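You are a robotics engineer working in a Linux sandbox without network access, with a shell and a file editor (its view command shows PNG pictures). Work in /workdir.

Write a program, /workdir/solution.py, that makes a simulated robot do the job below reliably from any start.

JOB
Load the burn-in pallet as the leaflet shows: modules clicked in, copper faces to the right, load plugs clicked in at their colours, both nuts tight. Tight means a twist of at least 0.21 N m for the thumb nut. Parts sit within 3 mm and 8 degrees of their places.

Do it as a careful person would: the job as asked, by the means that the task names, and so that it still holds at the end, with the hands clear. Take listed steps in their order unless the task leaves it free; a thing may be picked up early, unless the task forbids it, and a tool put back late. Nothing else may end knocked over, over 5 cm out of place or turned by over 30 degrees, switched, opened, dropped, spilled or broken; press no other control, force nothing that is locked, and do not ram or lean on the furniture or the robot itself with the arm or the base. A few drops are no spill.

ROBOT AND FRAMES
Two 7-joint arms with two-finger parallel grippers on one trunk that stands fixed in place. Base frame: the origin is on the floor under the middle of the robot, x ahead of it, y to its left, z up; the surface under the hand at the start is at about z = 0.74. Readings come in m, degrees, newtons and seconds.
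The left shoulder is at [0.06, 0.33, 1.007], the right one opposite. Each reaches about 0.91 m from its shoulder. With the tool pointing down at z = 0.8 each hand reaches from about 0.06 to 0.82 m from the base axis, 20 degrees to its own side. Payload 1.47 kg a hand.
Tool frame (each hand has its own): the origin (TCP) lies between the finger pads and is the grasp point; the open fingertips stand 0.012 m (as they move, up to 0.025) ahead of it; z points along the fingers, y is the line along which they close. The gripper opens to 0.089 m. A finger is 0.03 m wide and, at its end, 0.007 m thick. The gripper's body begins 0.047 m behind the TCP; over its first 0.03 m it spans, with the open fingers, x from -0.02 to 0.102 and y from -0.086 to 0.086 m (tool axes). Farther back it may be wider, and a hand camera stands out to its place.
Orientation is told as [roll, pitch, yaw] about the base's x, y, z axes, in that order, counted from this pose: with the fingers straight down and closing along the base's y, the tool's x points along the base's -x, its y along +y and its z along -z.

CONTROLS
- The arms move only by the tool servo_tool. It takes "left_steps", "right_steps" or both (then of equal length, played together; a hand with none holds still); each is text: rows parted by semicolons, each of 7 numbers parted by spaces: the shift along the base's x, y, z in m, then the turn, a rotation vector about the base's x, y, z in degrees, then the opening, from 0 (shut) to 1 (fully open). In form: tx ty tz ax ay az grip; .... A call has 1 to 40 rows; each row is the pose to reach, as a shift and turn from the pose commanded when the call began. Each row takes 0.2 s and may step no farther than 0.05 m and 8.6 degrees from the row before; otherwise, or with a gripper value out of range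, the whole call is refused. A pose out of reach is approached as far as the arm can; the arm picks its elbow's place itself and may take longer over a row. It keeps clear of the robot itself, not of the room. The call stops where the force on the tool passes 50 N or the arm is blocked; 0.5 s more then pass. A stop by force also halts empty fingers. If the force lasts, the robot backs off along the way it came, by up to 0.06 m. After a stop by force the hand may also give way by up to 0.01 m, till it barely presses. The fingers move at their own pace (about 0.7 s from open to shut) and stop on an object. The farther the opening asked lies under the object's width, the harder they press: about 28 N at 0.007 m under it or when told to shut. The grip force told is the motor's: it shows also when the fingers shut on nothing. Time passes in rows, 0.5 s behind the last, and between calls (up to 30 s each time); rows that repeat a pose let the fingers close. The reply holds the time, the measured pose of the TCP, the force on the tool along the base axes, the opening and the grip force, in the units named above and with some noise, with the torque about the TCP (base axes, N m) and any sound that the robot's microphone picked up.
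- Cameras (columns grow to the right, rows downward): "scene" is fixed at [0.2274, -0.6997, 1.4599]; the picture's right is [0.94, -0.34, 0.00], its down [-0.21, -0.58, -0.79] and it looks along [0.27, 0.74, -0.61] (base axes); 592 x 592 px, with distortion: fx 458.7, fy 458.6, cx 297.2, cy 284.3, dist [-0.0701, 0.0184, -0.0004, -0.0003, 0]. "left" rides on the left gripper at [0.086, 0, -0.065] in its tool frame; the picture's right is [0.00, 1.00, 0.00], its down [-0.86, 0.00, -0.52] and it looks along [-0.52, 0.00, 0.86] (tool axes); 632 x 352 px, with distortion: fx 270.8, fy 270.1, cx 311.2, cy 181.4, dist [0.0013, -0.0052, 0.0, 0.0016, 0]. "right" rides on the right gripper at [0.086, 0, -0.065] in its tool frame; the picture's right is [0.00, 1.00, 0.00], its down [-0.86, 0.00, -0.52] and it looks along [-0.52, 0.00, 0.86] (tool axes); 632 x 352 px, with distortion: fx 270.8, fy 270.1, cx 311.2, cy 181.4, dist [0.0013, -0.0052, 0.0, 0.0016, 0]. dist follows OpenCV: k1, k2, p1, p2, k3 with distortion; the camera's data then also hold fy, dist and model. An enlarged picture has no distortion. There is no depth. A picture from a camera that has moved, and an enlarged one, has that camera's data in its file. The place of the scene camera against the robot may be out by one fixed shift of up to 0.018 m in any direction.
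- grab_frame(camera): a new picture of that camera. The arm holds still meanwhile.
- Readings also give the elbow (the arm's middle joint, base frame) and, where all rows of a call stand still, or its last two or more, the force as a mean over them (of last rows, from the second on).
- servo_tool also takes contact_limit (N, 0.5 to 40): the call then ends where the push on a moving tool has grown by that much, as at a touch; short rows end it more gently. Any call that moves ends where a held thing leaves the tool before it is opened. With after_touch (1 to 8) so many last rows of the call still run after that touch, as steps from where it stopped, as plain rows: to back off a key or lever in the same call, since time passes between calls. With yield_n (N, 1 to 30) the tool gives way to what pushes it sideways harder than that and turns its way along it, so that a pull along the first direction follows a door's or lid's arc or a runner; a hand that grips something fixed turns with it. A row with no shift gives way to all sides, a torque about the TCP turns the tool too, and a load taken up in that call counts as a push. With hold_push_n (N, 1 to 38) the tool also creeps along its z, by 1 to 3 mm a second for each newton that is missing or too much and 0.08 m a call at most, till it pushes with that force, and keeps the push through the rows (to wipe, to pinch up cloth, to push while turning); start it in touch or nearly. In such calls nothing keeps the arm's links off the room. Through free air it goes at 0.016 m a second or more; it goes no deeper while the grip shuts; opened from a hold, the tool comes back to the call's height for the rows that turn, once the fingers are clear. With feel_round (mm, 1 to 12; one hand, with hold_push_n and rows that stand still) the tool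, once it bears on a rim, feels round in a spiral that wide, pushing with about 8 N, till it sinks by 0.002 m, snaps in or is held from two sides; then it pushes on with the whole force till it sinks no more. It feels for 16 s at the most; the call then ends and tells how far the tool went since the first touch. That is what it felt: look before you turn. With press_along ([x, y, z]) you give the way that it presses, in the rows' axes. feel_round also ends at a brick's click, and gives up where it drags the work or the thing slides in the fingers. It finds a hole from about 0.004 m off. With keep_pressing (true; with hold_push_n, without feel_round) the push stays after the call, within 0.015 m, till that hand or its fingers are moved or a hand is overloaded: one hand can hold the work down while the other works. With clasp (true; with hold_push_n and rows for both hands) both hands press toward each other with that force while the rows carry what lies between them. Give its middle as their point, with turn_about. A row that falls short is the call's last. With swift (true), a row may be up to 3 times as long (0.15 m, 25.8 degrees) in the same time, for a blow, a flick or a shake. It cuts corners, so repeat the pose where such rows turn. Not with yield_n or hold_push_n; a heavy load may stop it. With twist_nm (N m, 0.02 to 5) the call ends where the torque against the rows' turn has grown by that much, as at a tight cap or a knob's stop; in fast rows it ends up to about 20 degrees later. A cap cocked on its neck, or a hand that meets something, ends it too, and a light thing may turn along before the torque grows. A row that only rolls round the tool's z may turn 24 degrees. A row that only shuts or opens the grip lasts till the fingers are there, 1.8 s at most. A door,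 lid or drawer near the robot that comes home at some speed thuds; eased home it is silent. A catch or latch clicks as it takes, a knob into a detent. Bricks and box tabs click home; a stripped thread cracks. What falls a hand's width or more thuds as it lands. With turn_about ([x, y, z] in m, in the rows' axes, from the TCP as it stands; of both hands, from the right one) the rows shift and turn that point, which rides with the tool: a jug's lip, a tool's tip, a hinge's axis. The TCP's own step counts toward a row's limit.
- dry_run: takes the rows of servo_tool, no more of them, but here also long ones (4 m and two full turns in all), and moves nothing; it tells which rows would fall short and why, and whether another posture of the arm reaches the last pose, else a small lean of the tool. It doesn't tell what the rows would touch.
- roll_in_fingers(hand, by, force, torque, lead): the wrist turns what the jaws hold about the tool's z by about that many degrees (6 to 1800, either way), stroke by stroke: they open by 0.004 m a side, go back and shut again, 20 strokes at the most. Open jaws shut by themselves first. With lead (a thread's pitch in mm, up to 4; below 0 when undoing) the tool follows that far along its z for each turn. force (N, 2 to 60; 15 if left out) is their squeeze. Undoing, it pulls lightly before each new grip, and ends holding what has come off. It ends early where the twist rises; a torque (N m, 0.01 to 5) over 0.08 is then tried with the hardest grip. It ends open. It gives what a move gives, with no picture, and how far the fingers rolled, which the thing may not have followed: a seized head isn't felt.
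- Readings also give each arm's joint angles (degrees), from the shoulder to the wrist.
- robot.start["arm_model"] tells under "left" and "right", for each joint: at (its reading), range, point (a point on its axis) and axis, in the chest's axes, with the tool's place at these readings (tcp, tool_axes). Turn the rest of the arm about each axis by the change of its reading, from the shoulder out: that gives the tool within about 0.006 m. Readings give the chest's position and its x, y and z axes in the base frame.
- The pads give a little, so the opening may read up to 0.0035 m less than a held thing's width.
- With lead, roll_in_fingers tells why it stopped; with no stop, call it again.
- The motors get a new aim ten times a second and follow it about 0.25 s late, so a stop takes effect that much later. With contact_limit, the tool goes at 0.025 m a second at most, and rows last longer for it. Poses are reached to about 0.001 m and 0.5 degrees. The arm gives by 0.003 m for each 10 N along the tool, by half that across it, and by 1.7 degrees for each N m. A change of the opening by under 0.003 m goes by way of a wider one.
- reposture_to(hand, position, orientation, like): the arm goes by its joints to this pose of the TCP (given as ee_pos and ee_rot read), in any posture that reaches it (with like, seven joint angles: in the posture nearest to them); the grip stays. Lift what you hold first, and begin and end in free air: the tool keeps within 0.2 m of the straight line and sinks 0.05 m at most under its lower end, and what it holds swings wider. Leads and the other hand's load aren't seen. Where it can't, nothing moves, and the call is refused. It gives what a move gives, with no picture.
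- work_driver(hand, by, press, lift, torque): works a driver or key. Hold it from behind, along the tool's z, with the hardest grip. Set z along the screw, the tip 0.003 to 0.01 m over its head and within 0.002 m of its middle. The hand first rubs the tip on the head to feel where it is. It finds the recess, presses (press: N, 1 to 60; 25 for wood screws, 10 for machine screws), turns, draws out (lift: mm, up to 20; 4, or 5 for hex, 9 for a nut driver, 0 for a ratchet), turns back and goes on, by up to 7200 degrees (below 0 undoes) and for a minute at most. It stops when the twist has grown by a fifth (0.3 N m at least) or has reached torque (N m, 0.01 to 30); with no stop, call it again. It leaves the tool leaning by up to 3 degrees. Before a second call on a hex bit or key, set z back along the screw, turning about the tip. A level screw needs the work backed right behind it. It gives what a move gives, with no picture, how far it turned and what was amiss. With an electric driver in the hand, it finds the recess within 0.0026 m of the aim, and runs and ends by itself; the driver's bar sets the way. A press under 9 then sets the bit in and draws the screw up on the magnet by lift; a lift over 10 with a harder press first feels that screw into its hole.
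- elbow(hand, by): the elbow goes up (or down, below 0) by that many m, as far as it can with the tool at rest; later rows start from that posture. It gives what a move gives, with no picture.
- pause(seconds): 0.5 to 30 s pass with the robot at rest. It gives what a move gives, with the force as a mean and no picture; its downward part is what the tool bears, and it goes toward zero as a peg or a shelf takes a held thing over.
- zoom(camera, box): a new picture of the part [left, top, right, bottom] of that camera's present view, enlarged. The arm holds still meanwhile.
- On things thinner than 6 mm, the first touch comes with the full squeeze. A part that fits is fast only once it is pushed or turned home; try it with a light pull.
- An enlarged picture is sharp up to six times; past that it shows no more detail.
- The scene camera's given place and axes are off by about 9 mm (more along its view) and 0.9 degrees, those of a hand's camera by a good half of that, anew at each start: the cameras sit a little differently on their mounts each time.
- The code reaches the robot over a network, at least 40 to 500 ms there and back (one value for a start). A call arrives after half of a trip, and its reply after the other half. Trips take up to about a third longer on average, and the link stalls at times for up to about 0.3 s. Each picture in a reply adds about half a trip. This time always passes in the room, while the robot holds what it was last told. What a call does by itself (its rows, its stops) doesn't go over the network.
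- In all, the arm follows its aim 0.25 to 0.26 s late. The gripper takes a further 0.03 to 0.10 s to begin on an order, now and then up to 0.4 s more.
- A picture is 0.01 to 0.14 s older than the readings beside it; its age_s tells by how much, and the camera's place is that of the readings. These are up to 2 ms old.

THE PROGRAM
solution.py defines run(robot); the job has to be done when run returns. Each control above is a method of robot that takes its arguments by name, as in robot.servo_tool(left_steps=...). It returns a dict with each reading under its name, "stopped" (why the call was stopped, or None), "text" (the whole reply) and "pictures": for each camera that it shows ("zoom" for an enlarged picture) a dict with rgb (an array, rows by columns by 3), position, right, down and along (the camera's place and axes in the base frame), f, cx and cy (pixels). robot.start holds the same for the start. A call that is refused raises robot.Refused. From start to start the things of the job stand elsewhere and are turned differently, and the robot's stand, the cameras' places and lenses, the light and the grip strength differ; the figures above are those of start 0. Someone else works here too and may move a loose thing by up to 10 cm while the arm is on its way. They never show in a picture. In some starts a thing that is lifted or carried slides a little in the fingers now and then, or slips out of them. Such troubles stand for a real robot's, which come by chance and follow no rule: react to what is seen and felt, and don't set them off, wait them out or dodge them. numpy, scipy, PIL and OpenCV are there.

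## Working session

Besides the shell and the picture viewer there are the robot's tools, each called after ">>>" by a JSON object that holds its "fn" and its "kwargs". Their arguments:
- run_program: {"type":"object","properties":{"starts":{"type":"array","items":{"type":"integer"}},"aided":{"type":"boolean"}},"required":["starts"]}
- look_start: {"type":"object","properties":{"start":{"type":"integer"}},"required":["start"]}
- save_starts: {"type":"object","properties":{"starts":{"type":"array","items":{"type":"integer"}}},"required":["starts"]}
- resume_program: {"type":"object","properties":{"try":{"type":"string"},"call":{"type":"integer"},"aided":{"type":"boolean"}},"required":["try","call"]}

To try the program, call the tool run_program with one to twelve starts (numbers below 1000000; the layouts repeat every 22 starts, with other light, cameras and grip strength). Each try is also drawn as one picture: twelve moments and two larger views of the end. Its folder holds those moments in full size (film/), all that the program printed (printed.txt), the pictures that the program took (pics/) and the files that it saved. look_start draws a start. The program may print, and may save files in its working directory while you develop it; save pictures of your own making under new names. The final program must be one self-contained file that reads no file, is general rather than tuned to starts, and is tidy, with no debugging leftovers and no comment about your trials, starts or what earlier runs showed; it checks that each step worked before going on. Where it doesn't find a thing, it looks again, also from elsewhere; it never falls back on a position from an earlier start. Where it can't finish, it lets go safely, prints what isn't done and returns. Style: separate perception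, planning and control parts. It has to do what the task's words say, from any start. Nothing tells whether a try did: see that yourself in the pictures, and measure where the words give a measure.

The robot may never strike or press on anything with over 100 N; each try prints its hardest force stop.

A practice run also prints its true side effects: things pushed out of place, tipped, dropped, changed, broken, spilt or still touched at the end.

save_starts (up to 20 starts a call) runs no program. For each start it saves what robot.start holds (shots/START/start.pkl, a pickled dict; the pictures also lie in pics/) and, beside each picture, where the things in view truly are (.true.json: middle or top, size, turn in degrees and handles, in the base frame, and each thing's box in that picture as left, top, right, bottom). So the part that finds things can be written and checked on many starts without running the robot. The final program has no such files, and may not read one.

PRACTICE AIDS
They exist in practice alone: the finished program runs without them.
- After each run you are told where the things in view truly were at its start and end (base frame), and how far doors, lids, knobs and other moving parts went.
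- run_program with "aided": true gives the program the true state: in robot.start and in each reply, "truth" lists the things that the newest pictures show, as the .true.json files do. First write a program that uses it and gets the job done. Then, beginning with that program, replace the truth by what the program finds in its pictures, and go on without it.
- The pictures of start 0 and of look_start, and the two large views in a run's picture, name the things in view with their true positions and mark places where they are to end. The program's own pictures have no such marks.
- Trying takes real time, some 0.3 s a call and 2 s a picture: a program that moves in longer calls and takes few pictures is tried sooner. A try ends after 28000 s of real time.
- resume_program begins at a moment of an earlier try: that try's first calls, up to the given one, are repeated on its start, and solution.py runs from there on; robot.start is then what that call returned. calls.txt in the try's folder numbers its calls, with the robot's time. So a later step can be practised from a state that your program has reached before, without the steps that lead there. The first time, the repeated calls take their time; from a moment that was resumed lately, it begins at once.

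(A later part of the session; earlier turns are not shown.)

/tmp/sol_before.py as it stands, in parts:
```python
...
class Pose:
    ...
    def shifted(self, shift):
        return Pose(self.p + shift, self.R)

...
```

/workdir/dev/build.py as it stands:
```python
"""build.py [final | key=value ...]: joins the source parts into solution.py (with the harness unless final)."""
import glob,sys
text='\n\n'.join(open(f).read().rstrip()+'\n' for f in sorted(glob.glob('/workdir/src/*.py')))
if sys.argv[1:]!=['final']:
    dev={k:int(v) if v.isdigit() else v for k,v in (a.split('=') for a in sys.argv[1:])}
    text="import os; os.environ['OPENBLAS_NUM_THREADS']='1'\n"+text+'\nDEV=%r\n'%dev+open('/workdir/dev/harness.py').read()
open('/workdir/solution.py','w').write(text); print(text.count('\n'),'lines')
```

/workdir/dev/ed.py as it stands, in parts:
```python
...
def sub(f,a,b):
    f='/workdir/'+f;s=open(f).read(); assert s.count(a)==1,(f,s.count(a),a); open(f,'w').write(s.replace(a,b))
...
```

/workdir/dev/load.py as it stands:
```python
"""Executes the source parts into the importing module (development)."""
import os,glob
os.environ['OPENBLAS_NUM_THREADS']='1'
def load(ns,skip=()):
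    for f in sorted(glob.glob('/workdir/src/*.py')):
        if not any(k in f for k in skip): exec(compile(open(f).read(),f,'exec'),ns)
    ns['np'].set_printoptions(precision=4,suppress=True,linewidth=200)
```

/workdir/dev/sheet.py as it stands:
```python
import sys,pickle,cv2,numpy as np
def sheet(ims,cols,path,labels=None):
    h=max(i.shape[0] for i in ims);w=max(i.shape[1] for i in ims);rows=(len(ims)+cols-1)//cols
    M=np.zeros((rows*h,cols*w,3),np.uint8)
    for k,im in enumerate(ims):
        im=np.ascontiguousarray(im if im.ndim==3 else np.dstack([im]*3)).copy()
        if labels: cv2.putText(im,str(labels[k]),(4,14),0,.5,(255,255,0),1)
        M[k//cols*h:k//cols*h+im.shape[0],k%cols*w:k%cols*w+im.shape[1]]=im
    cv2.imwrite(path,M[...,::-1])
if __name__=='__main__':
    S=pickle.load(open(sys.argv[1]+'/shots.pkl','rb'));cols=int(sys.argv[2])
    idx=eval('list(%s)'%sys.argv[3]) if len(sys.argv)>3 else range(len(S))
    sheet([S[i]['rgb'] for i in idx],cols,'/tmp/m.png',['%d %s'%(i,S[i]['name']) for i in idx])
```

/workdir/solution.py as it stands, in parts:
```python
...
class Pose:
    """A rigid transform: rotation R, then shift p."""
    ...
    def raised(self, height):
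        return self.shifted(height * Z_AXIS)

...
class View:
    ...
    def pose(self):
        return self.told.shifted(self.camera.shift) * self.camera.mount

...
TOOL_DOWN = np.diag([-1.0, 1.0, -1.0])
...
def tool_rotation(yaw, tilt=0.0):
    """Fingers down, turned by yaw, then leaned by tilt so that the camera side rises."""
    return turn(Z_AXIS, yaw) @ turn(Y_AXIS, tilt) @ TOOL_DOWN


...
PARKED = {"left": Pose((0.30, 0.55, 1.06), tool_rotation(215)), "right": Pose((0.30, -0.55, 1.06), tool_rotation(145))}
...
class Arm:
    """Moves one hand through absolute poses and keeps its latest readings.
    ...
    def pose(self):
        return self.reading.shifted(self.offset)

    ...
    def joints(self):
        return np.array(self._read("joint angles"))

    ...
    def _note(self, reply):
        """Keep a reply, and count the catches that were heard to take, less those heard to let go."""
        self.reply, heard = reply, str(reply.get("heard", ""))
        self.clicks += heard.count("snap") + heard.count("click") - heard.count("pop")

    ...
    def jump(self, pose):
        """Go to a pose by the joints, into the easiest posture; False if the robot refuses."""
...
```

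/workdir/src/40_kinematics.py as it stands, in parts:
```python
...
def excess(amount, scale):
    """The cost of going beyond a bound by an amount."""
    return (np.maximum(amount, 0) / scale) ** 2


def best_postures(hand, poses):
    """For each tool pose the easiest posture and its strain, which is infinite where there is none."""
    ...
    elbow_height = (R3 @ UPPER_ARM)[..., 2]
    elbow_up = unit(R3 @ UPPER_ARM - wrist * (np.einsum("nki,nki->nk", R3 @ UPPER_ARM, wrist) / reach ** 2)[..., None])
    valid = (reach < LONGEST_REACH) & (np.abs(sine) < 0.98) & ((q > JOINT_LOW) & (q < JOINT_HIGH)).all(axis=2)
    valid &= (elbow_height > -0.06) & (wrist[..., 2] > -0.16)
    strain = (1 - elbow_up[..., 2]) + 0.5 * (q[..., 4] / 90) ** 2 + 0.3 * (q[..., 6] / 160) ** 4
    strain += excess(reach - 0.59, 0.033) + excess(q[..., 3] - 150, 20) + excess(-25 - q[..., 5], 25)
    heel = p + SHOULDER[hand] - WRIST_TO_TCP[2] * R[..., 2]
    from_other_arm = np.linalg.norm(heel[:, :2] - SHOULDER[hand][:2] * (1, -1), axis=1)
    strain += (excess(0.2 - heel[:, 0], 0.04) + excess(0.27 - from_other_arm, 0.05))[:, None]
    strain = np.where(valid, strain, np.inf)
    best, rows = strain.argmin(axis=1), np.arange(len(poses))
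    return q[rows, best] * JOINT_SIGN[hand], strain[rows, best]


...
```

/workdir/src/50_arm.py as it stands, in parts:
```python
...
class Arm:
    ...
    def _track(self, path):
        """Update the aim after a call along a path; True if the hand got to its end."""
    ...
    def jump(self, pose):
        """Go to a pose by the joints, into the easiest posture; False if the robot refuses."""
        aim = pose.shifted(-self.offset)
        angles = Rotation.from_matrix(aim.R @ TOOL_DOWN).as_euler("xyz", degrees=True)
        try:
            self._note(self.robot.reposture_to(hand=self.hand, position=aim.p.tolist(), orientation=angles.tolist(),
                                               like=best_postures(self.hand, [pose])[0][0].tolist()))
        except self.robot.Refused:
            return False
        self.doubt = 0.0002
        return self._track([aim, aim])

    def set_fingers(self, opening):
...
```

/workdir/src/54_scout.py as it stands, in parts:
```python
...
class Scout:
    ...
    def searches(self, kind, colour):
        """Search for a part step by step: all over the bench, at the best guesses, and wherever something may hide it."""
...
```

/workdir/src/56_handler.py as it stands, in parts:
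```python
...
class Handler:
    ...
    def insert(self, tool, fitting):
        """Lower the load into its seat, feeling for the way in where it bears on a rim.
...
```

```bash
cd /workdir && python3 dev/build.py final && cp solution.py /tmp/final_033.py && cat >> solution.py <<'EOF'


def run(robot):
    import time
    flips = [[-113, 41, 111, 106, 141, -91, -141], [64, -37, -70, 105, 145, -89, -146], [30, 39, -110, 105, -143, -89, 129], [49, -10, -82, 102, 169, -79, -175]]
    arm = Arm(robot, "right"); other = Arm(robot, "left")
    other.jump(PARKED["left"]); arm.jump(PARKED["right"])
    P = PARKED["right"]
    def to(pose, like):
        angles = Rotation.from_matrix(pose.R @ TOOL_DOWN).as_euler("xyz", degrees=True)
        try:
            arm._note(robot.reposture_to(hand="right", position=pose.p.tolist(), orientation=angles.tolist(), like=like))
        except robot.Refused as e:
            return False
        arm.aim = arm.reading
        return True
    variants = {"same": P, "fwd": Pose((0.48, -0.5, 1.06), tool_rotation(160)), "low": P.raised(-0.07), "in": Pose((0.42, -0.3, 1.03), tool_rotation(180)), "high": P.raised(0.1)}
    t0 = time.time()
    for flip in flips:
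        for name, goal in variants.items():
            if time.time() - t0 > 420: return
            if arm.joints[5] > 0:
                ok = any(to(P, flip) for _ in range(4))
                if not ok or arm.joints[5] > 0:
                    arm.jump(variants["in"]); ok = any(to(P, flip) for _ in range(4))
                if not ok: print("cannot flip", flip); break
            q = np.int32(arm.joints)
            res = []
            for k in range(4):
                t = time.time(); res.append((arm.jump(goal), round(time.time() - t, 1)))
                if res[-1][0]: break
            print(q, name, res, np.int32(arm.joints), arm.stopped, flush=True)
EOF
```

```text
3019 lines
```

>>> {"fn": "run_program", "kwargs": {"starts": [4], "aided": true}}

```text
start 4: the program ran to its end; ended at 228 s after 44 calls; force stops 0; side effects: none; picture: runs/035_start4/film.png
truly, at the start (base frame, m): burn-in pallet middle [0.585, 0.105, 0.793], turned -91.0 degrees; locking bar middle [0.756, 0.033, 0.746], turned -88.0 degrees; heat sink middle [0.444, -0.356, 0.767], turned 65.0 degrees; heat sink middle [0.421, 0.163, 0.767], turned -146.0 degrees; heat sink middle [0.543, -0.23, 0.767], turned 20.0 degrees; heat sink middle [0.705, -0.36, 0.767], turned -161.0 degrees; heat sink middle [0.798, -0.194, 0.767], turned 54.0 degrees; long sleeve middle [0.642, 0.485, 0.773], turned 104.0 degrees; long sleeve middle [0.58, 0.312, 0.773], turned 175.0 degrees; power module middle [0.422, 0.271, 0.761], turned -122.0 degrees; power module middle [0.427, 0.391, 0.761], turned 110.0 degrees; power module middle [0.552, 0.469, 0.761], turned -130.0 degrees; power module middle [0.71, 0.286, 0.761], turned -6.0 degrees; power module middle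 [0.651, 0.419, 0.761], turned -51.0 degrees; white load plug middle [0.698, -0.177, 0.768], turned 0.0 degrees; yellow load plug middle [0.567, -0.123, 0.748], turned -22.0 degrees
truly, at the end (base frame, m): burn-in pallet middle [0.585, 0.105, 0.793], turned -91.0 degrees; locking bar middle [0.756, 0.033, 0.746], turned -88.0 degrees; heat sink middle [0.444, -0.356, 0.767], turned 65.0 degrees; heat sink middle [0.421, 0.163, 0.767], turned -146.0 degrees; heat sink middle [0.543, -0.23, 0.767], turned 20.0 degrees; heat sink middle [0.705, -0.36, 0.767], turned -161.0 degrees; heat sink middle [0.798, -0.194, 0.767], turned 54.0 degrees; long sleeve middle [0.642, 0.485, 0.773], turned 104.0 degrees; long sleeve middle [0.58, 0.312, 0.773], turned 175.0 degrees; power module middle [0.422, 0.271, 0.761], turned -122.0 degrees; power module middle [0.427, 0.391, 0.761], turned 110.0 degrees; power module middle [0.552, 0.469, 0.761], turned -130.0 degrees; power module middle [0.71, 0.286, 0.761], turned -6.0 degrees; power module middle [0.651, 0.419, 0.761], turned -51.0 degrees; white load plug middle [0.698, -0.177, 0.768], turned 0.0 degrees; yellow load plug middle [0.567, -0.123, 0.748], turned -22.0 degrees
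[-112   43  112  106  140  -92 -140] same [(False, 1.1), (True, 2.3)] [-43 -30   0 129   0  80  -7] 
[-112   44  112  106  140  -92 -139] fwd [(True, 3.0)] [  2  -6 -23 107  -2  77   0] 
[-112   44  112  106  139  -92 -139] low [(True, 3.2)] [-44 -29   1 140   0  68  -8] 
[-112   43  112  106  140  -92 -140] in [(True, 3.3)] [ 13 -22  -7 128  -2  74   7] 
[-112   43  112  106  140  -92 -140] high [(True, 2.5)] [-44 -26   0 110   0  96  -8] 
[  65  -39  -69  105  143  -90 -144] same [(True, 2.5)] [-45 -29   1 129   1  80  -8] 
[  65  -39  -69  105  143  -89 -144] fwd [(True, 3.3)] [  6  -5 -27 107  -2  77   0] 
[  65  -39  -69  105  143  -90 -144] low [(True, 2.4)] [-42 -29   0 140   0  68  -7] 
[  65  -39  -70  105  143  -90 -144] in [(True, 2.8)] [ 12 -23  -6 128  -2  74   6] 
[  65  -39  -69  105  143  -89 -143] high [(True, 3.1)] [-44 -26   1 110   0  96  -8] 
[  29   40 -110  106 -142  -90  127] same [(True, 4.7)] [-43 -29   0 129   0  80  -8] 
[  28   40 -110  106 -142  -90  128] fwd [(True, 3.3)] [  7  -6 -27 107  -2  77   0] 
[  29   40 -110  106 -142  -90  127] low [(True, 3.1)] [-43 -29   0 140   0  69  -7] 
[  29   41 -111  106 -142  -90  128] in [(True, 2.7)] [ 14 -23  -7 129  -3  73   7] 
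[  29   40 -111  106 -142  -90  128] high [(True, 4.1)] [-44 -26   1 109   0  96  -8] 
[  52  -15  -80  102  164  -80 -169] same [(True, 3.0)] [-43 -30   1 129   0  80  -8] 
[  52  -15  -80  102  164  -80 -169] fwd [(True, 3.6)] [  5  -5 -25 107  -2  78   0] 
[  53  -15  -81  102  165  -80 -170] low [(True, 2.1)] [-44 -29   1 140   0  68  -8] 
[  52  -15  -80  102  164  -80 -169] in [(True, 3.3)] [ 12 -23  -6 128  -2  74   7] 
[  53  -15  -80  102  164  -80 -169] high [(True, 2.8)] [-42 -26   0 110   0  96  -7]
```

```bash
cd /workdir && cp /tmp/final_033.py solution.py; ls -t dev | head -60; grep -B8 -A3 "#302 " runs/021_start2/log.txt | cut -c1-260; grep -B8 -A1 "#294 " runs/021_start3/log.txt | cut -c1-260;  grep -B8 -A1 "#322 " runs/020_start18/log.txt | cut -c1-260; grep -B8 -A1 "#361 " runs/034_start4/log.txt | cut -c1-260
```

```text
drop3.py
drop.py
drop2.py
a4.py
a3.py
d.py
a2.py
r.py
hs.py
a1.py
sheet2.py
harness.py
lasts.py
z2.py
z1.py
y4.py
ends.py
y3.py
w7.py
x1.py
y2.py
y1.py
__pycache__
x7.py
x6.py
x5.py
x4.py
x3.py
x2.py
w6.py
w5.py
w4.py
w3.py
w2.py
w1.py
v5.py
v4.py
v3.py
v2.py
v1.py
u8.py
u7.py
u6.py
u5.py
u4.py
pairs.py
u3.py
u2.py
u1.py
p2.py
t5.py
h6.py
h5.py
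h4.py
h3.py
h2.py
h1.py
q8.py
q7.py
ed.py
> run yellow load plug@P(372.5 315.6 747.8 y-66.0 t90.0) Carry(fit right w32 c9.4 Stop(P(345.0 303.3 771.7 y-156.0 t30.0) o48) Stop(P(505.2 27.4 799.9 y0.7 t60.0) o38)) -52
> park 
  #297 735s servo l n10  [ 300.1  548.6 1061.2] [0.1, 0.1, -145.2] F [-0.2 -0.5  0.4] w0.0 q  
  #298 736s repos l n1  [ 299.9  550.  1060.3] [0.0, 0.1, -145.1] F [-0.3 -0.1 -0.1] w0.0 q [-43 -30   0 129   0  80  -7] 
  #299 743s servo r n23  [346.3 303.9 886.5] [0.1, 29.9, -156.2] F [-0.4 -0.1  0.5] w47.6 q [ 47  40  31  85 -57  50  80] 
  #300 747s servo r n19 contact=3.0 [345.7 303.5 802.5] [0.0, 29.9, -156.2] F [-0.3 -0.6 -0.3] w47.6 q [ 50  47  26  86 -63  43  88] 
  #301 zoom r 
  = confirm yellow load plug True views 1 match 0.74 d[ 0.3 -0.5  0. ] r[ 0.   0.  -1.1] truth-est [-0.5  0.7  0.2] yaw -66.0 tilt 90 cpu0.1
  #302 750s servo r n10 contact=3.0 [345.6 302.9 771.8] [0.1, 29.9, -157.1] F [-0.6 -0.4  0.7] w47.6 q  
  #303 751s servo r n2  [345.6 302.9 771.9] [0.0, 29.9, -157.1] F [ 0.1  0.1 -0.2] w32.0 q  
  #304 zoom r 
  = squared_by_pads actual d[ 0.4 -0.4  0. ] r[ 0.1  0.1 -0. ] kept d[0.4 0.  0. ] r[0.  0.1 0. ] cpu0.0
  #291 zoom l 
  = shows heat sink True views 1 match 0.94 d[-0.6 -0.2  0. ] r[ 0.   0.  -0.3] truth-est [ 0.9 -0.4  0.3] yaw -93.0 tilt 0 cpu0.1
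== ADVANCE heat sink call 291 t 801 real 1341 cpu 368
  = plan_next 52 cpu0.2
> run heat sink@P(550.0 355.8 758.7 y21.4 t90.0) Carry(fit right w41 c6.5 Stop(P(486.8 331.0 767.8 y-158.6 t60.0) o57) Stop(P(621.4 62.5 833.5 y87.0 t30.0) o57)) 52
> park 
  #292 807s servo l n21  [ 302.   552.8 1058.6] [0.2, 0.0, -145.0] F [ 0.1 -0.1  0.7] w57.3 q [-41 -29  -1 129   0  80  -7] 
  #293 808s repos l n1  [ 300.4  550.5 1059.8] [0.1, 0.0, -145.1] F [-0.2  1.   0. ] w57.3 q [-43 -29   0 129   0  80  -8] 
  #294 813s servo r n24  [484.5 330.  893. ] [0.0, 60.0, -158.5] F [-0.1 -0.1 -0.1] w56.4 q [-74 -75 113  80  32  13  42] 
  #295 817s servo r n16 contact=3.0 [488.1 331.2 821.3] [0.0, 60.1, -158.5] F [0.3 0.8 0.3] w56.4 q [-77 -83 115  77  34  10  46] 
  #318 zoom r 
  = pose_in_fingers n 264 same cpu0.2
  = look_at_load white load plug truth-est [-0.1  0.  -0.7] yaw -93.0 tilt 1 cpu0.2
  = follow_pallet True d[-0.5  0.8  0. ] r[ 0.  0. -0.] sup 0.81 n 571
  #319 782s servo r n18 contact=3.0 [488.5 249.1 802.7] [0.4, 50.0, 177.6] F [ 0.   0.9 -0.8] w32.0 q [-89 -59 140  80 -26  33  95] ['heard: snap', "stopped in row 16 (right hand): the force on the tool changed by as much as was asked; the commanded pose now l
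  = insert 0.000 off [-0.2  0.2  0.8] clicks 4 cpu0.0
  #320 783s servo r n2  [488.5 249.1 802.7] [0.3, 50.0, 177.5] F [ 0.1 -0.1 -1.3] w32.0 q  
  #321 784s servo r n2  [488.4 249.  801.8] [0.0, 50.4, 177.3] F [-0.2  0.2  0.2] w38.1 q  
  #322 786s servo r n7  [487.9 248.9 844.5] [-0.1, 50.4, 177.2] F [ 0.3 -0.2  0.9] w38.1 q  
== ADVANCE load plug call 322 t 786 real 899 cpu 95
  #356 956s servo r n14  [ 593.3 -302.5  861.3] [-0.1, 59.9, 85.2] F [-0.8  0.2 -0.9] w54.0 q [ 40  42 -23  90 -37  81 131] 
> set_down Stop(P(339.2 231.4 785.5 y14.1 t30.0) o70)
  #357 963s servo r n29  [449.9  -1.  920.2] [21.7, -14.7, -114.3] F [ 0.6 -0.6 -0.8] w54.0 q [ 41  15  10 106 -29  69  -4] 
  #358 968s servo r n21  [339.9 231.2 919.9] [0.0, -29.9, 14.0] F [-0.5  0.  -0.7] w54.0 q [ 46  25  27 101 -49  50 -92] 
  #359 973s servo r n22 contact=3.0 [339.7 230.4 815.7] [-0.1, -30.0, 14.0] F [-1.   0.  -0.7] w54.0 q [ 49  34  22 102 -61  42 -81] 
  #360 zoom r 
  = pose_in_fingers n 336 same cpu0.0
  = look_at_load heat sink truth-est [ 0.3 -0.3  0.6] yaw 40.0 tilt 90 cpu0.0
  #361 977s servo r n18 contact=3.0 [339.3 232.3 786.7] [0.0, -30.0, 14.0] F [0.5 0.5 0.4] w54.0 q [ 51  38  20 102 -64  40 -77] ["stopped in row 12 (right hand): the force on the tool changed by as much as was asked; the commanded pose now lies on the row's l
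  #362 978s servo r n2  [339.3 232.3 786.7] [0.0, -30.0, 14.0] F [0.1 0.1 0.2] w70.0 q  
```

```bash
cd /workdir && grep -l "plan_next" dev/*.py; cat dev/r.py; cat dev/d.py | head -60; cat dev/ed.py
```

```text
dev/drop.py
dev/drop3.py
dev/harness.py
dev/p2.py
dev/u3.py
dev/x4.py
dev/z1.py
"""Offline access to a try's recorded calls (development)."""
from d import *
import glob,json,os
from PIL import Image
class Try:
    def __init__(s,name):
        s.dir=(glob.glob('/workdir/keep/%s'%name)+glob.glob('/workdir/runs/%s'%name))[0]; s.calls={}
        f=open(s.dir+'/replies.pkl','rb')
        try:
            while True: n,name,kw,r=pickle.load(f); s.calls[n]=(name,kw,r)
        except (EOFError,pickle.UnpicklingError): pass
        s.states=sorted(int(p.split('_')[-1][:-4]) for p in glob.glob(s.dir+'/state_*.pkl'))
    def state(s,n):
        k=max([k for k in s.states if k<=n] or s.states[:1]); return pickle.load(open(s.dir+'/state_%d.pkl'%k,'rb'))
    def bench(s,n):
        D=s.state(n);th=D['things'];B=Bench(Pose(*th[0][1:3]),D['sockets']);B.floor=D['floor']
        B.surface=np.unpackbits(D['surface'])[:B.surface.size].reshape(B.surface.shape)>0
        B.leaflets,B.clutter=np.float32(D['leaflets'])/500,np.float32(D['clutter'])/500
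        things=[Thing(KINDS[name],Pose(p,R),c) for name,p,R,c,h in th[1:]];B.things+=things
        for t,e in zip(things,th[1:]): t.holder=B.of_kind(KINDS[e[4]])[0] if e[4] else None
        return B
    def view(s,n):
        hand=s.calls[n][1]['camera'];d=s.state(n)['arms'][hand]
        files=sorted(glob.glob(s.dir+'/pics/*_zoom.json'),key=lambda p:int(os.path.basename(p).split('_')[0]));zs=[k for k in s.calls if s.calls[k][0]=='zoom']
        p=files[zs.index(n)+len(files)-len(zs) if zs[0]>10 else zs.index(n)];pic=json.load(open(p));pic['rgb']=np.array(Image.open(p[:-4]+'png').convert('RGB'))
        k=max(k for k in s.calls if k<n and s.calls[k][0]!='zoom')
        return View(pic,Camera(Pose(*d['mount']),d['shift'],d['gains']),s.calls[k][2][hand+'_gripper_width'])
    def truth(s,n): return s.calls[n][2].get('truth')
def save(ims,cols=2,name='/tmp/m.png'):
    h=max(i.shape[0] for i in ims);w=max(i.shape[1] for i in ims);rows=-(-len(ims)//cols)
    out=np.zeros((h*rows,w*cols,3),np.uint8)
    for k,i in enumerate(ims): out[k//cols*h:k//cols*h+i.shape[0],k%cols*w:k%cols*w+i.shape[1]]=i
    Image.fromarray(out).save(name)
"""Offline data access (development)."""
import sys,pickle,time; sys.path.insert(0,'/workdir/dev')
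from load import load
load(globals())
from sheet import sheet
def data(n):
    S=pickle.load(open('/workdir/data/shots%d.pkl'%n,'rb'));T=pickle.load(open('/workdir/data/truth%d.pkl'%n,'rb'))
    cams={h:Camera() for h in('left','right')}
    return [View(s,cams[s['cam']],.0888) for s in S],T,cams
def draw(view,things,scale=1,covers=()):
    im=cv2.resize(view.rgb,None,fx=scale,fy=scale,interpolation=cv2.INTER_CUBIC)
    for shape,pose in things:
        P=pose(shape.edges_from(pose.inverse()(view.pose.p),pose.R[2])[0]);P=P[view.sees(P,covers)]
        for u,v in view.project(P)[0]: cv2.circle(im,(int(((u+.5)*scale-.5)*16),int(((v+.5)*scale-.5)*16)),10,(255,0,255),-1,cv2.LINE_AA,4)
    return im
def calibrated(n):
    V,T,cams=data(n);r,m=pickle.load(open('/workdir/data/cal.pkl','rb'))[n]
    for h in cams: cams[h].mount=Pose(*m[h])
    return V,T,cams,Pose(*r[0]).toward(Pose(*r[1]),.5)
def prepared(n):
    V,T,cams,P=calibrated(n);r,m=pickle.load(open('/workdir/data/cal.pkl','rb'))[n]
    for i,h in enumerate(cams): cams[h].shift=P.p-r[i][0]; balance_white(V[10*i:10*i+6])
    return V,T,cams,P
KINDS={k.name:k for k in (PALLET,RACK,*PARTS)}
def bench_of(n):
    D=pickle.load(open('/workdir/data/bench%d.pkl'%n,'rb'));th=D['things']
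    B=Bench(Pose(*th[0][1:3]),D['sockets']);B.surface,B.leaflets,B.clutter=D['surface'],D['leaflets'],D['clutter']
    for name,p,R,c,h in th[1:]: B.things.append(Thing(KINDS[name],Pose(p,R),c,B.of_kind(RACK)[0] if h else None))
    return B
def crop(view,thing,size=44,scale=3,over=True,label=''):
    u,v=view.project(thing.middle)[0];im=draw(view,[(thing.kind.shape,thing.pose)] if over else [],scale)
    im=cv2.getRectSubPix(im,(2*size*scale,2*size*scale),(float(u*scale),float(v*scale)));cv2.putText(im,label,(3,14),0,.5,(255,255,0),1);return im
def tilt_of(R): return np.degrees(np.arccos(np.clip(-R[2, 2], -1, 1)))
"""Small text-editing helpers (development)."""
def sub(f,a,b):
    f='/workdir/'+f;s=open(f).read(); assert s.count(a)==1,(f,s.count(a),a); open(f,'w').write(s.replace(a,b))
def between(f,a,b,new):
    f='/workdir/'+f;s=open(f).read(); assert s.count(a)==1,(f,s.count(a),a); i=s.index(a); j=s.index(b,i+1) if b else len(s); open(f,'w').write(s[:i]+new+s[j:])
```

```bash
cd /workdir/dev && cat p2.py; echo ----; cat z1.py; echo ----; cat x4.py; echo; cat load.py; ls ../data | head -80 | tr '\n' ' '
```

```text
from d import *
def next_seats(B,kind,done):
    f=FITTINGS[kind];xs=[x for x in f.xs if x not in done]
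    if kind is PLUG:
        c=[c for c in COLOURS if B.loose(PLUG,c)][0]
        return B.sockets[c],B.loose(PLUG,c)
    things=B.loose(kind);m=np.mean([t.middle for t in things],axis=0)
    return max(xs,key=lambda x:np.linalg.norm((B.pallet.pose*f.seat(x)).p-m)),things
tot=0
for n in eval(sys.argv[1]):
    B=bench_of(n);print('layout',n,B.pallet.pose.p,round(B.pallet.pose.yaw));T0=time.time()
    for kind in PARTS:
        done=[];o=[]
        for it in range(12):
            if len(B.seated(kind))==len(B.of_kind(kind)): break
            x,things=next_seats(B,kind,done);t0=time.time();r=plan_next(B,things,x)
            if not r: o.append('FAIL %s'%[t.middle.round(2) for t in things]);B.forget(things[0]);continue
            t,c=r;final=c.use=='fit'
            o.append('%s%s %.1f t%d/%d g%d/%d%s'%('' if final else c.use.upper()+' w%d '%round(c.width*1000),c.hand[0],c.cost,round(tilt_of(c.pick.tool.R))*np.sign(c.pick.tool.R[2,0]+1e-6),round(tilt_of(c.place.tool.R))*np.sign(c.place.tool.R[2,0]+1e-6),round((c.pick.opening-c.width)*500),round((c.place.opening-c.width)*500),' L' if abs(c.pick.tool.R[2,1])>.05 else '')+(' %.0fs'%(time.time()-t0) if time.time()-t0>2 else ''))
            t.pose=c.place.part;t.holder=B.pallet if final else None
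            if final: done.append(x)
            if final and kind is NUT: t.pose=t.pose.raised(-.0083)
        if FITTINGS[kind].locks:
            o.append('rev '+' '.join((lambda c:'%s%.1f/%.0f'%(c.hand[0],c.cost,1e3*(c.pick.tool.p[2]-t.pose.p[2])) if c else 'NONE')(Planner(B,t).revisit()) for t in B.seated(kind)))
        print('   ',kind.name.split()[-1],' | '.join(o))
    print('    time %.0f'%(time.time()-T0))
----
from r import *
np.set_printoptions(precision=1,suppress=True,linewidth=200)
def show(c): return c and '%s %s w%.0f c%.1f pick %s t%.0f o%.0f -> %s t%.0f'%(c.use,c.hand,c.width*1e3,c.cost,c.pick.tool.p*1e3,tilt_of(c.pick.tool.R),c.pick.opening*1e3,c.place.tool.p*1e3,tilt_of(c.place.tool.R))
def scene(n,upto,count):
    B=bench_of(n);B.map_foreign(PARTS)
    for kind in PARTS:
        for t in B.of_kind(kind)[:count if kind is upto else 9]:
            x,c=next_seat(B,kind);t=B.loose(kind,c)[0];t.pose=B.pallet.pose*FITTINGS[kind].seat(x);t.holder=B.pallet
        if kind is upto: return B
def test(name,n,kind,count,rest,x,y,z,yaw):
    B=scene(n,kind,count);sx,c=next_seat(B,kind);t=B.loose(kind,c)[0];t.holder=None
    t.pose=B.pallet.pose*kind.resting(rest,x*MM,y*MM,z*MM,yaw)
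    if len(sys.argv)>1: t0=time.time();p=plan_next(B,[t],sx);print(name,'seat',sx,B.is_on_pallet(t),show(p and p[1]),'%.1fs'%(time.time()-t0))
    t0=time.time();s=Nudger(B,t).plan();I=B.pallet.pose.inverse()
    print('   nudge',s and (s.hand,s.presses,round(s.cost,1),'tip',I(s.start(fingertip(0)*Z_AXIS))*1e3,'shift',I.R@s.shift*1e3,'y',I.R@s.start.R[:,1],'tilt',round(tilt_of(s.start.R))),'%.1fs'%(time.time()-t0))
if __name__=='__main__':
    test('mod side',5,MODULE,1,X_DOWN,67,30,33.7,3)
    test('mod between',5,MODULE,1,UPRIGHT,78,25,14,0)
    test('mod between2',5,MODULE,2,UPRIGHT,78,25,14,0)
    test('plug between',5,PLUG,1,Y_UP,78,-18,33.7,0)
    test('plug between x',5,PLUG,1,X_UP,78,-18,14,90)
    test('nut between',5,NUT,0,X_UP,78,-11,14,0)
    test('nut between up',5,NUT,0,UPRIGHT,78,-11,26.7,0)
    test('nut by sleeve',5,NUT,0,INVERTED,135,0,14,0)
    test('sleeve by stud',5,SLEEVE,0,X_UP,134,25,14,90)
    test('sink',5,SINK,1,X_UP,60,25,60,0)
----
from r import *
np.set_printoptions(precision=1,suppress=True)
def show(c): return c and '%s %s w%.0f c%.1f pick %s t%.0f o%.0f -> %s t%.0f'%(c.use,c.hand,c.width*1e3,c.cost,c.pick.tool.p*1e3,tilt_of(c.pick.tool.R),c.pick.opening*1e3,c.place.tool.p*1e3,tilt_of(c.place.tool.R))
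G=grips_of(SLEEVE);print(len(G),sum(g.use=='carry' for g in G))
for name,n,kind in (('022_start8',113,SLEEVE),):
    T=Try(name);n=max(k for k in T.states if k<=n);B=T.bench(n)
    x,colour=next_seat(B,kind);things=B.loose(kind,colour);print(name,n,[(str(t),t.middle*1e3,t.pose.R[2]) for t in things])
    t0=time.time();P=Planner(B,things[0]);s=P.start()
    ok=[]
    for hand in SHOULDER:
        for i,g in enumerate(s.grips):
            c,w=s.options(g,s.strains[hand][:,i]);c=c+g.costs
            if np.isfinite(c.min()): ok.append((round(c.min(),1),hand,i,g.use,g.bites[c.argmin()]*1e3,s.stop(w[c.argmin()],g,c.argmin()).tool.p*1e3))
    print(len(ok),*sorted(ok,key=lambda e:e[0])[:8],time.time()-t0,sep='\n')
    t0=time.time();p=plan_next(B,things,x);print(show(p and p[1]),time.time()-t0)

"""Executes the source parts into the importing module (development)."""
import os,glob
os.environ['OPENBLAS_NUM_THREADS']='1'
def load(ns,skip=()):
    for f in sorted(glob.glob('/workdir/src/*.py')):
        if not any(k in f for k in skip): exec(compile(open(f).read(),f,'exec'),ns)
    ns['np'].set_printoptions(precision=4,suppress=True,linewidth=200)
bench0.pkl bench1.pkl bench10.pkl bench11.pkl bench12.pkl bench13.pkl bench14.pkl bench15.pkl bench16.pkl bench17.pkl bench18.pkl bench19.pkl bench2.pkl bench3.pkl bench4.pkl bench5.pkl bench6.pkl bench7.pkl bench8.pkl bench9.pkl cal.pkl pairs018.pkl shots0.pkl shots1.pkl shots10.pkl shots11.pkl shots12.pkl shots13.pkl shots14.pkl shots15.pkl shots16.pkl shots17.pkl shots18.pkl shots19.pkl shots2.pkl shots3.pkl shots4.pkl shots5.pkl shots6.pkl shots7.pkl shots8.pkl shots9.pkl truth0.pkl truth1.pkl truth10.pkl truth11.pkl truth12.pkl truth13.pkl truth14.pkl truth15.pkl truth16.pkl truth17.pkl truth18.pkl truth19.pkl truth2.pkl truth3.pkl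 truth4.pkl truth5.pkl truth6.pkl truth7.pkl truth8.pkl truth9.pkl 
```

```bash
cd /workdir/dev && export OMP_NUM_THREADS=1 && (timeout 280 python3 -u p2.py "range(20)" > /tmp/p_before.txt 2>&1 &) ; sleep 4; cd /workdir && python3 - <<'EOF'
import sys; sys.path.insert(0,'dev')
from ed import *
sub('src/40_kinematics.py',"excess(0.27 - from_other_arm, 0.05)","excess(0.28 - from_other_arm, 0.023)")
sub('src/50_arm.py','''        """Go to a pose by the joints, into the easiest posture; False if the robot refuses."""
        aim = pose.shifted(-self.offset)
        angles = Rotation.from_matrix(aim.R @ TOOL_DOWN).as_euler("xyz", degrees=True)
        try:
            self._note(self.robot.reposture_to(hand=self.hand, position=aim.p.tolist(), orientation=angles.tolist(),
                                               like=best_postures(self.hand, [pose])[0][0].tolist()))
        except self.robot.Refused:
            return False
        self.doubt = 0.0002
        return self._track([aim, aim])
''','''        """Go to a pose by the joints, into the easiest posture; False if the robot finds no way in several searches."""
        aim = pose.shifted(-self.offset)
        angles = Rotation.from_matrix(aim.R @ TOOL_DOWN).as_euler("xyz", degrees=True)
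        for _ in range(5):
            try:
                self._note(self.robot.reposture_to(hand=self.hand, position=aim.p.tolist(), orientation=angles.tolist(),
                                                   like=best_postures(self.hand, [pose])[0][0].tolist()))
            except self.robot.Refused:
                continue
            self.doubt = 0.0002
            return self._track([aim, aim])
        return False
''')
EOF
cd dev; timeout 280 python3 -u p2.py "range(20)" > /tmp/p_after.txt 2>&1; sleep 2; for f in before after; do grep -v "  time" /tmp/p_$f.txt | sed -E 's/ [0-9]+s( |$)/\1/g' > /tmp/p_$f.c; done; wc -l /tmp/p_*.c; diff /tmp/p_before.c /tmp/p_after.c; grep -c -E "FAIL|NONE" /tmp/p_*.c
```

```text
  140 /tmp/p_after.c
  140 /tmp/p_before.c
  280 total
65c65
<     module l 2.4 t30/30 g8/8 | l 0.3 t0/0 g8/8 | l 0.3 t0/0 g8/8 | l 0.3 t0/0 g8/8 | r 2.5 t30/30 g8/8 | rev l3.6/42 l0.3/40 r0.3/40 l0.3/40 r3.6/42
---
>     module l 2.4 t30/30 g8/8 | l 0.3 t0/0 g8/8 | l 0.3 t0/0 g8/8 | l 0.3 t0/0 g8/8 | l 3.0 t-20/-20 g8/3 | rev l3.6/42 l0.3/40 r0.3/40 l0.3/40 r3.6/42
86c86
<     module r 2.5 t30/30 g8/8 | l 0.3 t0/0 g8/8 | l 0.4 t0/0 g8/8 | l 1.8 t0/0 g3/8 | l 2.3 t30/30 g8/8 | rev r3.6/42 r0.3/40 l0.3/40 l0.3/40 l3.5/48
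---
>     module l 2.5 t30/30 g8/8 | l 0.3 t0/0 g8/8 | l 0.4 t0/0 g8/8 | l 1.8 t0/0 g3/8 | l 2.3 t30/30 g8/8 | rev r0.3/40 r3.6/42 l0.3/40 l0.3/40 l3.5/48
109c109
<     plug r 7.5 t-30/60 g5/8 | CARRY w32 r 11.9 t0/0 g8/8 | l 6.4 t40/-50 g8/3 | CARRY w32 r 11.9 t0/0 g8/8 | r 6.4 t40/-50 g8/3 | r 6.2 t50/-40 g8/3 | r 0.3 t0/0 g8/8 | rev r0.3/30 l0.3/30 r0.3/30 r0.3/30 r0.3/30
---
>     plug r 7.5 t-30/60 g5/8 | CARRY w32 r 11.9 t0/0 g8/8 | l 6.4 t40/-50 g8/3 | CARRY w32 r 11.9 t0/0 g8/8 | r 6.4 t40/-50 g8/3 | r 6.6 t60/-30 g8/3 | r 0.3 t0/0 g8/8 | rev r0.3/30 l0.3/30 r0.3/30 r0.3/30 r0.3/30
130c130
<     plug CARRY w42 r 13.3 t30/30 g8/8 | l 4.9 t50/-40 g8/8 | r 9.2 t-40/50 g5/3 | r 8.3 t40/-50 g8/3 | r 0.5 t10/10 g8/8 | CARRY w32 r 12.1 t0/0 g8/8 | r 6.3 t-40/50 g8/3 | rev r0.3/30 r0.3/30 r0.3/30 l0.4/30 l0.4/30
---
>     plug CARRY w42 r 13.3 t30/30 g8/8 | l 4.9 t50/-40 g8/8 | r 9.2 t-40/50 g5/3 | r 8.3 t40/-50 g8/3 | r 0.5 t10/10 g8/8 | CARRY w32 r 12.6 t0/0 g8/8 | r 6.8 t60/-30 g8/3 | rev r0.3/30 r0.3/30 r0.3/30 l0.4/30 l0.4/30
/tmp/p_after.c:0
/tmp/p_before.c:0
```

```bash
cd /workdir && python3 dev/build.py final && cp -r src old/src_036 && cp solution.py /tmp/final_036.py && python3 -c "import ast,sys; ast.parse(open('solution.py').read()); import solution; print('ok')" && (python3 -m pyflakes solution.py 2>/dev/null || true); rm -rf __pycache__
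```

```text
3021 lines
ok
```

>>> {"fn": "run_program", "kwargs": {"starts": [18719,19813,22004,22006,22008,22014], "aided": false}}

```text
start 18719: the program ran to its end; ended at 1243 s after 426 calls; force stops 0; side effects: none; picture: runs/036_start18719/film.png
truly, at the start (base frame, m): burn-in pallet middle [0.518, -0.012, 0.793], turned -91.0 degrees; locking bar middle [0.793, -0.017, 0.746], turned -82.0 degrees; heat sink middle [0.627, -0.493, 0.767], turned -160.0 degrees; heat sink middle [0.385, -0.354, 0.767], turned -54.0 degrees; heat sink middle [0.836, -0.317, 0.767], turned -152.0 degrees; heat sink middle [0.725, -0.478, 0.767], turned 53.0 degrees; heat sink middle [0.533, -0.236, 0.767], turned -63.0 degrees; long sleeve middle [0.747, 0.431, 0.773], turned -141.0 degrees; long sleeve middle [0.642, 0.119, 0.773], turned -41.0 degrees; power module middle [0.601, 0.245, 0.761], turned -67.0 degrees; power module middle [0.516, 0.298, 0.761], turned -178.0 degrees; power module middle [0.579, 0.4, 0.761], turned 97.0 degrees; power module middle [0.72, 0.196, 0.761], turned -62.0 degrees; power module middle [0.746, 0.315, 0.761], turned 28.0 degrees; white load plug middle [0.655, -0.195, 0.748], turned 79.0 degrees; yellow load plug middle [0.748, -0.353, 0.768], turned 0.0 degrees
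truly, at the end (base frame, m): burn-in pallet middle [0.518, -0.012, 0.793], turned -91.0 degrees; locking bar middle [0.542, -0.012, 0.826], turned -91.0 degrees; heat sink middle [0.542, -0.065, 0.793], turned -91.0 degrees; heat sink middle [0.544, 0.039, 0.793], turned 88.0 degrees; heat sink middle [0.54, -0.117, 0.793], turned -92.0 degrees; heat sink middle [0.543, -0.013, 0.793], turned 89.0 degrees; heat sink middle [0.545, 0.091, 0.793], turned 89.0 degrees; long sleeve middle [0.539, -0.163, 0.787], turned 112.0 degrees; long sleeve middle [0.546, 0.137, 0.787], turned -72.0 degrees; power module middle [0.541, -0.065, 0.779], turned -91.0 degrees; power module middle [0.543, -0.013, 0.779], turned -92.0 degrees; power module middle [0.54, -0.116, 0.779], turned -91.0 degrees; power module middle [0.544, 0.039, 0.779], turned -92.0 degrees; power module middle [0.545, 0.091, 0.779], turned -91.0 degrees; white load plug middle [0.462, 0.093, 0.777], turned 89.0 degrees; yellow load plug middle [0.461, 0.041, 0.777], turned 89.0 degrees
The pallet is loaded.

start 19813: the program ran to its end; ended at 1707 s after 546 calls; force stops 0; side effects: none; picture: runs/036_start19813/film.png
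truly, at the start (base frame, m): burn-in pallet middle [0.488, 0.067, 0.793], turned -8.0 degrees; locking bar middle [0.764, 0.124, 0.746], turned -90.0 degrees; heat sink middle [0.412, -0.125, 0.767], turned 137.0 degrees; heat sink middle [0.79, -0.217, 0.767], turned -13.0 degrees; heat sink middle [0.326, -0.258, 0.767], turned 24.0 degrees; heat sink middle [0.512, -0.373, 0.767], turned 144.0 degrees; heat sink middle [0.553, -0.135, 0.767], turned 85.0 degrees; long sleeve middle [0.832, 0.408, 0.773], turned 176.0 degrees; long sleeve middle [0.708, 0.41, 0.773], turned 152.0 degrees; power module middle [0.472, 0.228, 0.761], turned -80.0 degrees; power module middle [0.56, 0.386, 0.761], turned 5.0 degrees; power module middle [0.441, 0.427, 0.761], turned -173.0 degrees; power module middle [0.647, 0.256, 0.761], turned -74.0 degrees; power module middle [0.654, 0.316, 0.761], turned -98.0 degrees; white load plug middle [0.694, -0.167, 0.768], turned 1.0 degrees; yellow load plug middle [0.639, -0.339, 0.748], turned -75.0 degrees
truly, at the end (base frame, m): burn-in pallet middle [0.488, 0.067, 0.793], turned -8.0 degrees; locking bar middle [0.491, 0.092, 0.826], turned -8.0 degrees; heat sink middle [0.44, 0.099, 0.793], turned 172.0 degrees; heat sink middle [0.544, 0.084, 0.793], turned -8.0 degrees; heat sink middle [0.492, 0.092, 0.793], turned 172.0 degrees; heat sink middle [0.389, 0.106, 0.793], turned 172.0 degrees; heat sink middle [0.595, 0.078, 0.793], turned 172.0 degrees; long sleeve middle [0.641, 0.071, 0.787], turned 41.0 degrees; long sleeve middle [0.344, 0.113, 0.787], turned 114.0 degrees; power module middle [0.543, 0.085, 0.779], turned -8.0 degrees; power module middle [0.441, 0.099, 0.779], turned -8.0 degrees; power module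 middle [0.389, 0.107, 0.779], turned -8.0 degrees; power module middle [0.595, 0.078, 0.779], turned -8.0 degrees; power module middle [0.492, 0.092, 0.779], turned -8.0 degrees; white load plug middle [0.377, 0.024, 0.777], turned -8.0 degrees; yellow load plug middle [0.429, 0.017, 0.777], turned 172.0 degrees
Trouble: the power module slipped out of the fingers.
Trouble: the heat sink is not in its seat.
The pallet is loaded.

start 22004: the program ran to its end; ended at 1595 s after 531 calls; force stops 0; side effects: none; picture: runs/036_start22004/film.png
truly, at the start (base frame, m): burn-in pallet middle [0.585, 0.105, 0.793], turned -91.0 degrees; locking bar middle [0.756, 0.033, 0.746], turned -88.0 degrees; heat sink middle [0.444, -0.357, 0.767], turned 65.0 degrees; heat sink middle [0.421, 0.163, 0.767], turned -146.0 degrees; heat sink middle [0.543, -0.23, 0.767], turned 20.0 degrees; heat sink middle [0.705, -0.36, 0.767], turned -161.0 degrees; heat sink middle [0.798, -0.194, 0.767], turned 54.0 degrees; long sleeve middle [0.642, 0.484, 0.773], turned 104.0 degrees; long sleeve middle [0.581, 0.312, 0.773], turned 175.0 degrees; power module middle [0.422, 0.271, 0.761], turned -122.0 degrees; power module middle [0.427, 0.391, 0.761], turned 110.0 degrees; power module middle [0.552, 0.469, 0.761], turned -130.0 degrees; power module middle [0.71, 0.286, 0.761], turned -6.0 degrees; power module middle [0.652, 0.419, 0.761], turned -51.0 degrees; white load plug middle [0.698, -0.177, 0.768], turned 0.0 degrees; yellow load plug middle [0.567, -0.123, 0.748], turned -22.0 degrees
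truly, at the end (base frame, m): burn-in pallet middle [0.584, 0.105, 0.793], turned -91.0 degrees; locking bar middle [0.61, 0.105, 0.826], turned -92.0 degrees; heat sink middle [0.609, 0.052, 0.793], turned 89.0 degrees; heat sink middle [0.612, 0.208, 0.793], turned 88.0 degrees; heat sink middle [0.609, 0.104, 0.793], turned 88.0 degrees; heat sink middle [0.609, 0.156, 0.793], turned -92.0 degrees; heat sink middle [0.607, 0.001, 0.793], turned 89.0 degrees; long sleeve middle [0.606, -0.046, 0.787], turned -3.0 degrees; long sleeve middle [0.613, 0.255, 0.787], turned -126.0 degrees; power module middle [0.609, 0.104, 0.779], turned -91.0 degrees; power module middle [0.611, 0.156, 0.779], turned -92.0 degrees; power module middle [0.608, 0.052, 0.779], turned -91.0 degrees; power module middle [0.612, 0.209, 0.779], turned -92.0 degrees; power module middle [0.607, 0.0, 0.779], turned -91.0 degrees; white load plug middle [0.529, 0.21, 0.777], turned 88.0 degrees; yellow load plug middle [0.528, 0.159, 0.777], turned 89.0 degrees
Trouble: the power module slipped out of the fingers.
Trouble: the fingers missed the power module.
The pallet is loaded.

start 22006: the program ran to its end; ended at 1939 s after 665 calls; force stops 0; side effects: none; picture: runs/036_start22006/film.png
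truly, at the start (base frame, m): burn-in pallet middle [0.583, -0.02, 0.793], turned -90.0 degrees; locking bar middle [0.734, 0.003, 0.746], turned -92.0 degrees; heat sink middle [0.406, 0.018, 0.767], turned 20.0 degrees; heat sink middle [0.362, -0.324, 0.767], turned -74.0 degrees; heat sink middle [0.34, -0.089, 0.767], turned -153.0 degrees; heat sink middle [0.442, -0.135, 0.767], turned -15.0 degrees; heat sink middle [0.785, -0.343, 0.767], turned -144.0 degrees; long sleeve middle [0.633, 0.439, 0.773], turned -142.0 degrees; long sleeve middle [0.446, 0.342, 0.773], turned 0.0 degrees; power module middle [0.439, 0.174, 0.761], turned 138.0 degrees; power module middle [0.57, 0.294, 0.761], turned -165.0 degrees; power module middle [0.354, 0.249, 0.761], turned -167.0 degrees; power module middle [0.553, 0.198, 0.761], turned -83.0 degrees; power module middle [0.682, 0.251, 0.761], turned -61.0 degrees; white load plug middle [0.705, -0.283, 0.768], turned -2.0 degrees; yellow load plug middle [0.478, -0.395, 0.748], turned -177.0 degrees
truly, at the end (base frame, m): burn-in pallet middle [0.571, -0.031, 0.793], turned -97.0 degrees; locking bar middle [0.597, -0.033, 0.826], turned -97.0 degrees; heat sink middle [0.604, 0.017, 0.793], turned -97.0 degrees; heat sink middle [0.59, -0.085, 0.793], turned 83.0 degrees; heat sink middle [0.597, -0.034, 0.793], turned 83.0 degrees; heat sink middle [0.61, 0.068, 0.793], turned -98.0 degrees; heat sink middle [0.584, -0.137, 0.793], turned -97.0 degrees; long sleeve middle [0.615, 0.114, 0.787], turned 142.0 degrees; long sleeve middle [0.577, -0.183, 0.787], turned 108.0 degrees; power module middle [0.609, 0.069, 0.779], turned -97.0 degrees; power module middle [0.603, 0.017, 0.779], turned -97.0 degrees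; power module middle [0.59, -0.085, 0.779], turned -97.0 degrees; power module middle [0.583, -0.137, 0.779], turned -98.0 degrees; power module middle [0.596, -0.034, 0.779], turned -97.0 degrees; white load plug middle [0.527, 0.079, 0.777], turned 83.0 degrees; yellow load plug middle [0.52, 0.028, 0.777], turned 82.0 degrees
Trouble: the power module slipped out of the fingers.
Trouble: the heat sink slipped out of the fingers.
Trouble: the red load plug slipped out of the fingers.
Trouble: the sleeve is not in its seat.
Trouble: the sleeve does not go in.
The pallet is loaded.

start 22008: the program ran to its end; ended at 2106 s after 707 calls; force stops 0; side effects: none; picture: runs/036_start22008/film.png
truly, at the start (base frame, m): burn-in pallet middle [0.6, -0.03, 0.793], turned -92.0 degrees; locking bar middle [0.729, 0.003, 0.746], turned -91.0 degrees; heat sink middle [0.441, -0.388, 0.767], turned 96.0 degrees; heat sink middle [0.511, -0.245, 0.767], turned 157.0 degrees; heat sink middle [0.435, -0.308, 0.767], turned -75.0 degrees; heat sink middle [0.629, -0.451, 0.767], turned -20.0 degrees; heat sink middle [0.387, -0.087, 0.767], turned -172.0 degrees; long sleeve middle [0.579, 0.363, 0.773], turned -155.0 degrees; long sleeve middle [0.773, 0.364, 0.773], turned 176.0 degrees; power module middle [0.439, 0.18, 0.761], turned 77.0 degrees; power module middle [0.545, 0.238, 0.761], turned -96.0 degrees; power module middle [0.487, 0.311, 0.761], turned -145.0 degrees; power module middle [0.688, 0.236, 0.761], turned -82.0 degrees; power module middle [0.749, 0.306, 0.761], turned 64.0 degrees; white load plug middle [0.771, -0.314, 0.748], turned -166.0 degrees; yellow load plug middle [0.801, -0.44, 0.748], turned 94.0 degrees
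truly, at the end (base frame, m): burn-in pallet middle [0.6, -0.03, 0.793], turned -92.0 degrees; locking bar middle [0.625, -0.031, 0.826], turned -92.0 degrees; heat sink middle [0.623, -0.082, 0.793], turned -92.0 degrees; heat sink middle [0.624, -0.031, 0.793], turned -92.0 degrees; heat sink middle [0.621, -0.135, 0.793], turned 88.0 degrees; heat sink middle [0.627, 0.021, 0.793], turned 88.0 degrees; heat sink middle [0.63, 0.072, 0.793], turned 88.0 degrees; long sleeve middle [0.619, -0.181, 0.787], turned -142.0 degrees; long sleeve middle [0.631, 0.119, 0.787], turned 144.0 degrees; power module middle [0.623, -0.082, 0.779], turned -92.0 degrees; power module middle [0.62, -0.136, 0.779], turned -92.0 degrees; power module middle [0.627, 0.02, 0.779], turned -92.0 degrees; power module middle [0.625, -0.031, 0.779], turned -92.0 degrees; power module middle [0.629, 0.072, 0.779], turned -93.0 degrees; white load plug middle [0.546, 0.076, 0.777], turned 88.0 degrees; yellow load plug middle [0.544, 0.024, 0.777], turned 88.0 degrees
Trouble: the fingers missed the heat sink.
Trouble: the orange load plug does not go in.
Trouble: the white load plug does not go in.
Trouble: the sleeve slipped out of the fingers.
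Trouble: the thumb nut slipped out of the fingers.
The pallet is loaded.

start 22014: the program ran to its end; ended at 220 s after 136 calls; force stops 0; side effects: none; picture: runs/036_start22014/film.png
truly, at the start (base frame, m): burn-in pallet middle [0.542, -0.038, 0.793], turned -91.0 degrees; locking bar middle [0.748, -0.016, 0.746], turned -91.0 degrees; heat sink middle [0.343, -0.347, 0.767], turned -65.0 degrees; heat sink middle [0.523, -0.345, 0.767], turned 112.0 degrees; heat sink middle [0.599, -0.268, 0.767], turned -28.0 degrees; heat sink middle [0.506, -0.46, 0.767], turned 103.0 degrees; heat sink middle [0.759, -0.223, 0.767], turned 82.0 degrees; long sleeve middle [0.768, 0.375, 0.773], turned -102.0 degrees; long sleeve middle [0.746, 0.329, 0.773], turned -133.0 degrees; power module middle [0.426, 0.19, 0.761], turned 128.0 degrees; power module middle [0.51, 0.39, 0.761], turned -6.0 degrees; power module middle [0.583, 0.312, 0.761], turned -86.0 degrees; power module middle [0.572, 0.198, 0.761], turned -75.0 degrees; power module middle [0.667, 0.271, 0.761], turned -91.0 degrees; white load plug middle [0.669, -0.251, 0.768], turned 5.0 degrees; yellow load plug middle [0.652, -0.428, 0.748], turned 129.0 degrees
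truly, at the end (base frame, m): burn-in pallet middle [0.542, -0.038, 0.793], turned -91.0 degrees; locking bar middle [0.748, -0.016, 0.746], turned -91.0 degrees; heat sink middle [0.343, -0.347, 0.767], turned -65.0 degrees; heat sink middle [0.523, -0.345, 0.767], turned 112.0 degrees; heat sink middle [0.599, -0.268, 0.767], turned -28.0 degrees; heat sink middle [0.506, -0.46, 0.767], turned 103.0 degrees; heat sink middle [0.759, -0.223, 0.767], turned 82.0 degrees; long sleeve middle [0.768, 0.375, 0.773], turned -102.0 degrees; long sleeve middle [0.746, 0.329, 0.773], turned -133.0 degrees; power module middle [0.426, 0.19, 0.761], turned 128.0 degrees; power module middle [0.51, 0.39, 0.761], turned -6.0 degrees; power module middle [0.583, 0.312, 0.761], turned -86.0 degrees; power module middle [0.572, 0.198, 0.761], turned -75.0 degrees; power module middle [0.667, 0.271, 0.761], turned -91.0 degrees; white load plug middle [0.669, -0.251, 0.768], turned 5.0 degrees; yellow load plug middle [0.652, -0.428, 0.748], turned 129.0 degrees
Stopped: the pallet was not found.
Not done: everything.
```

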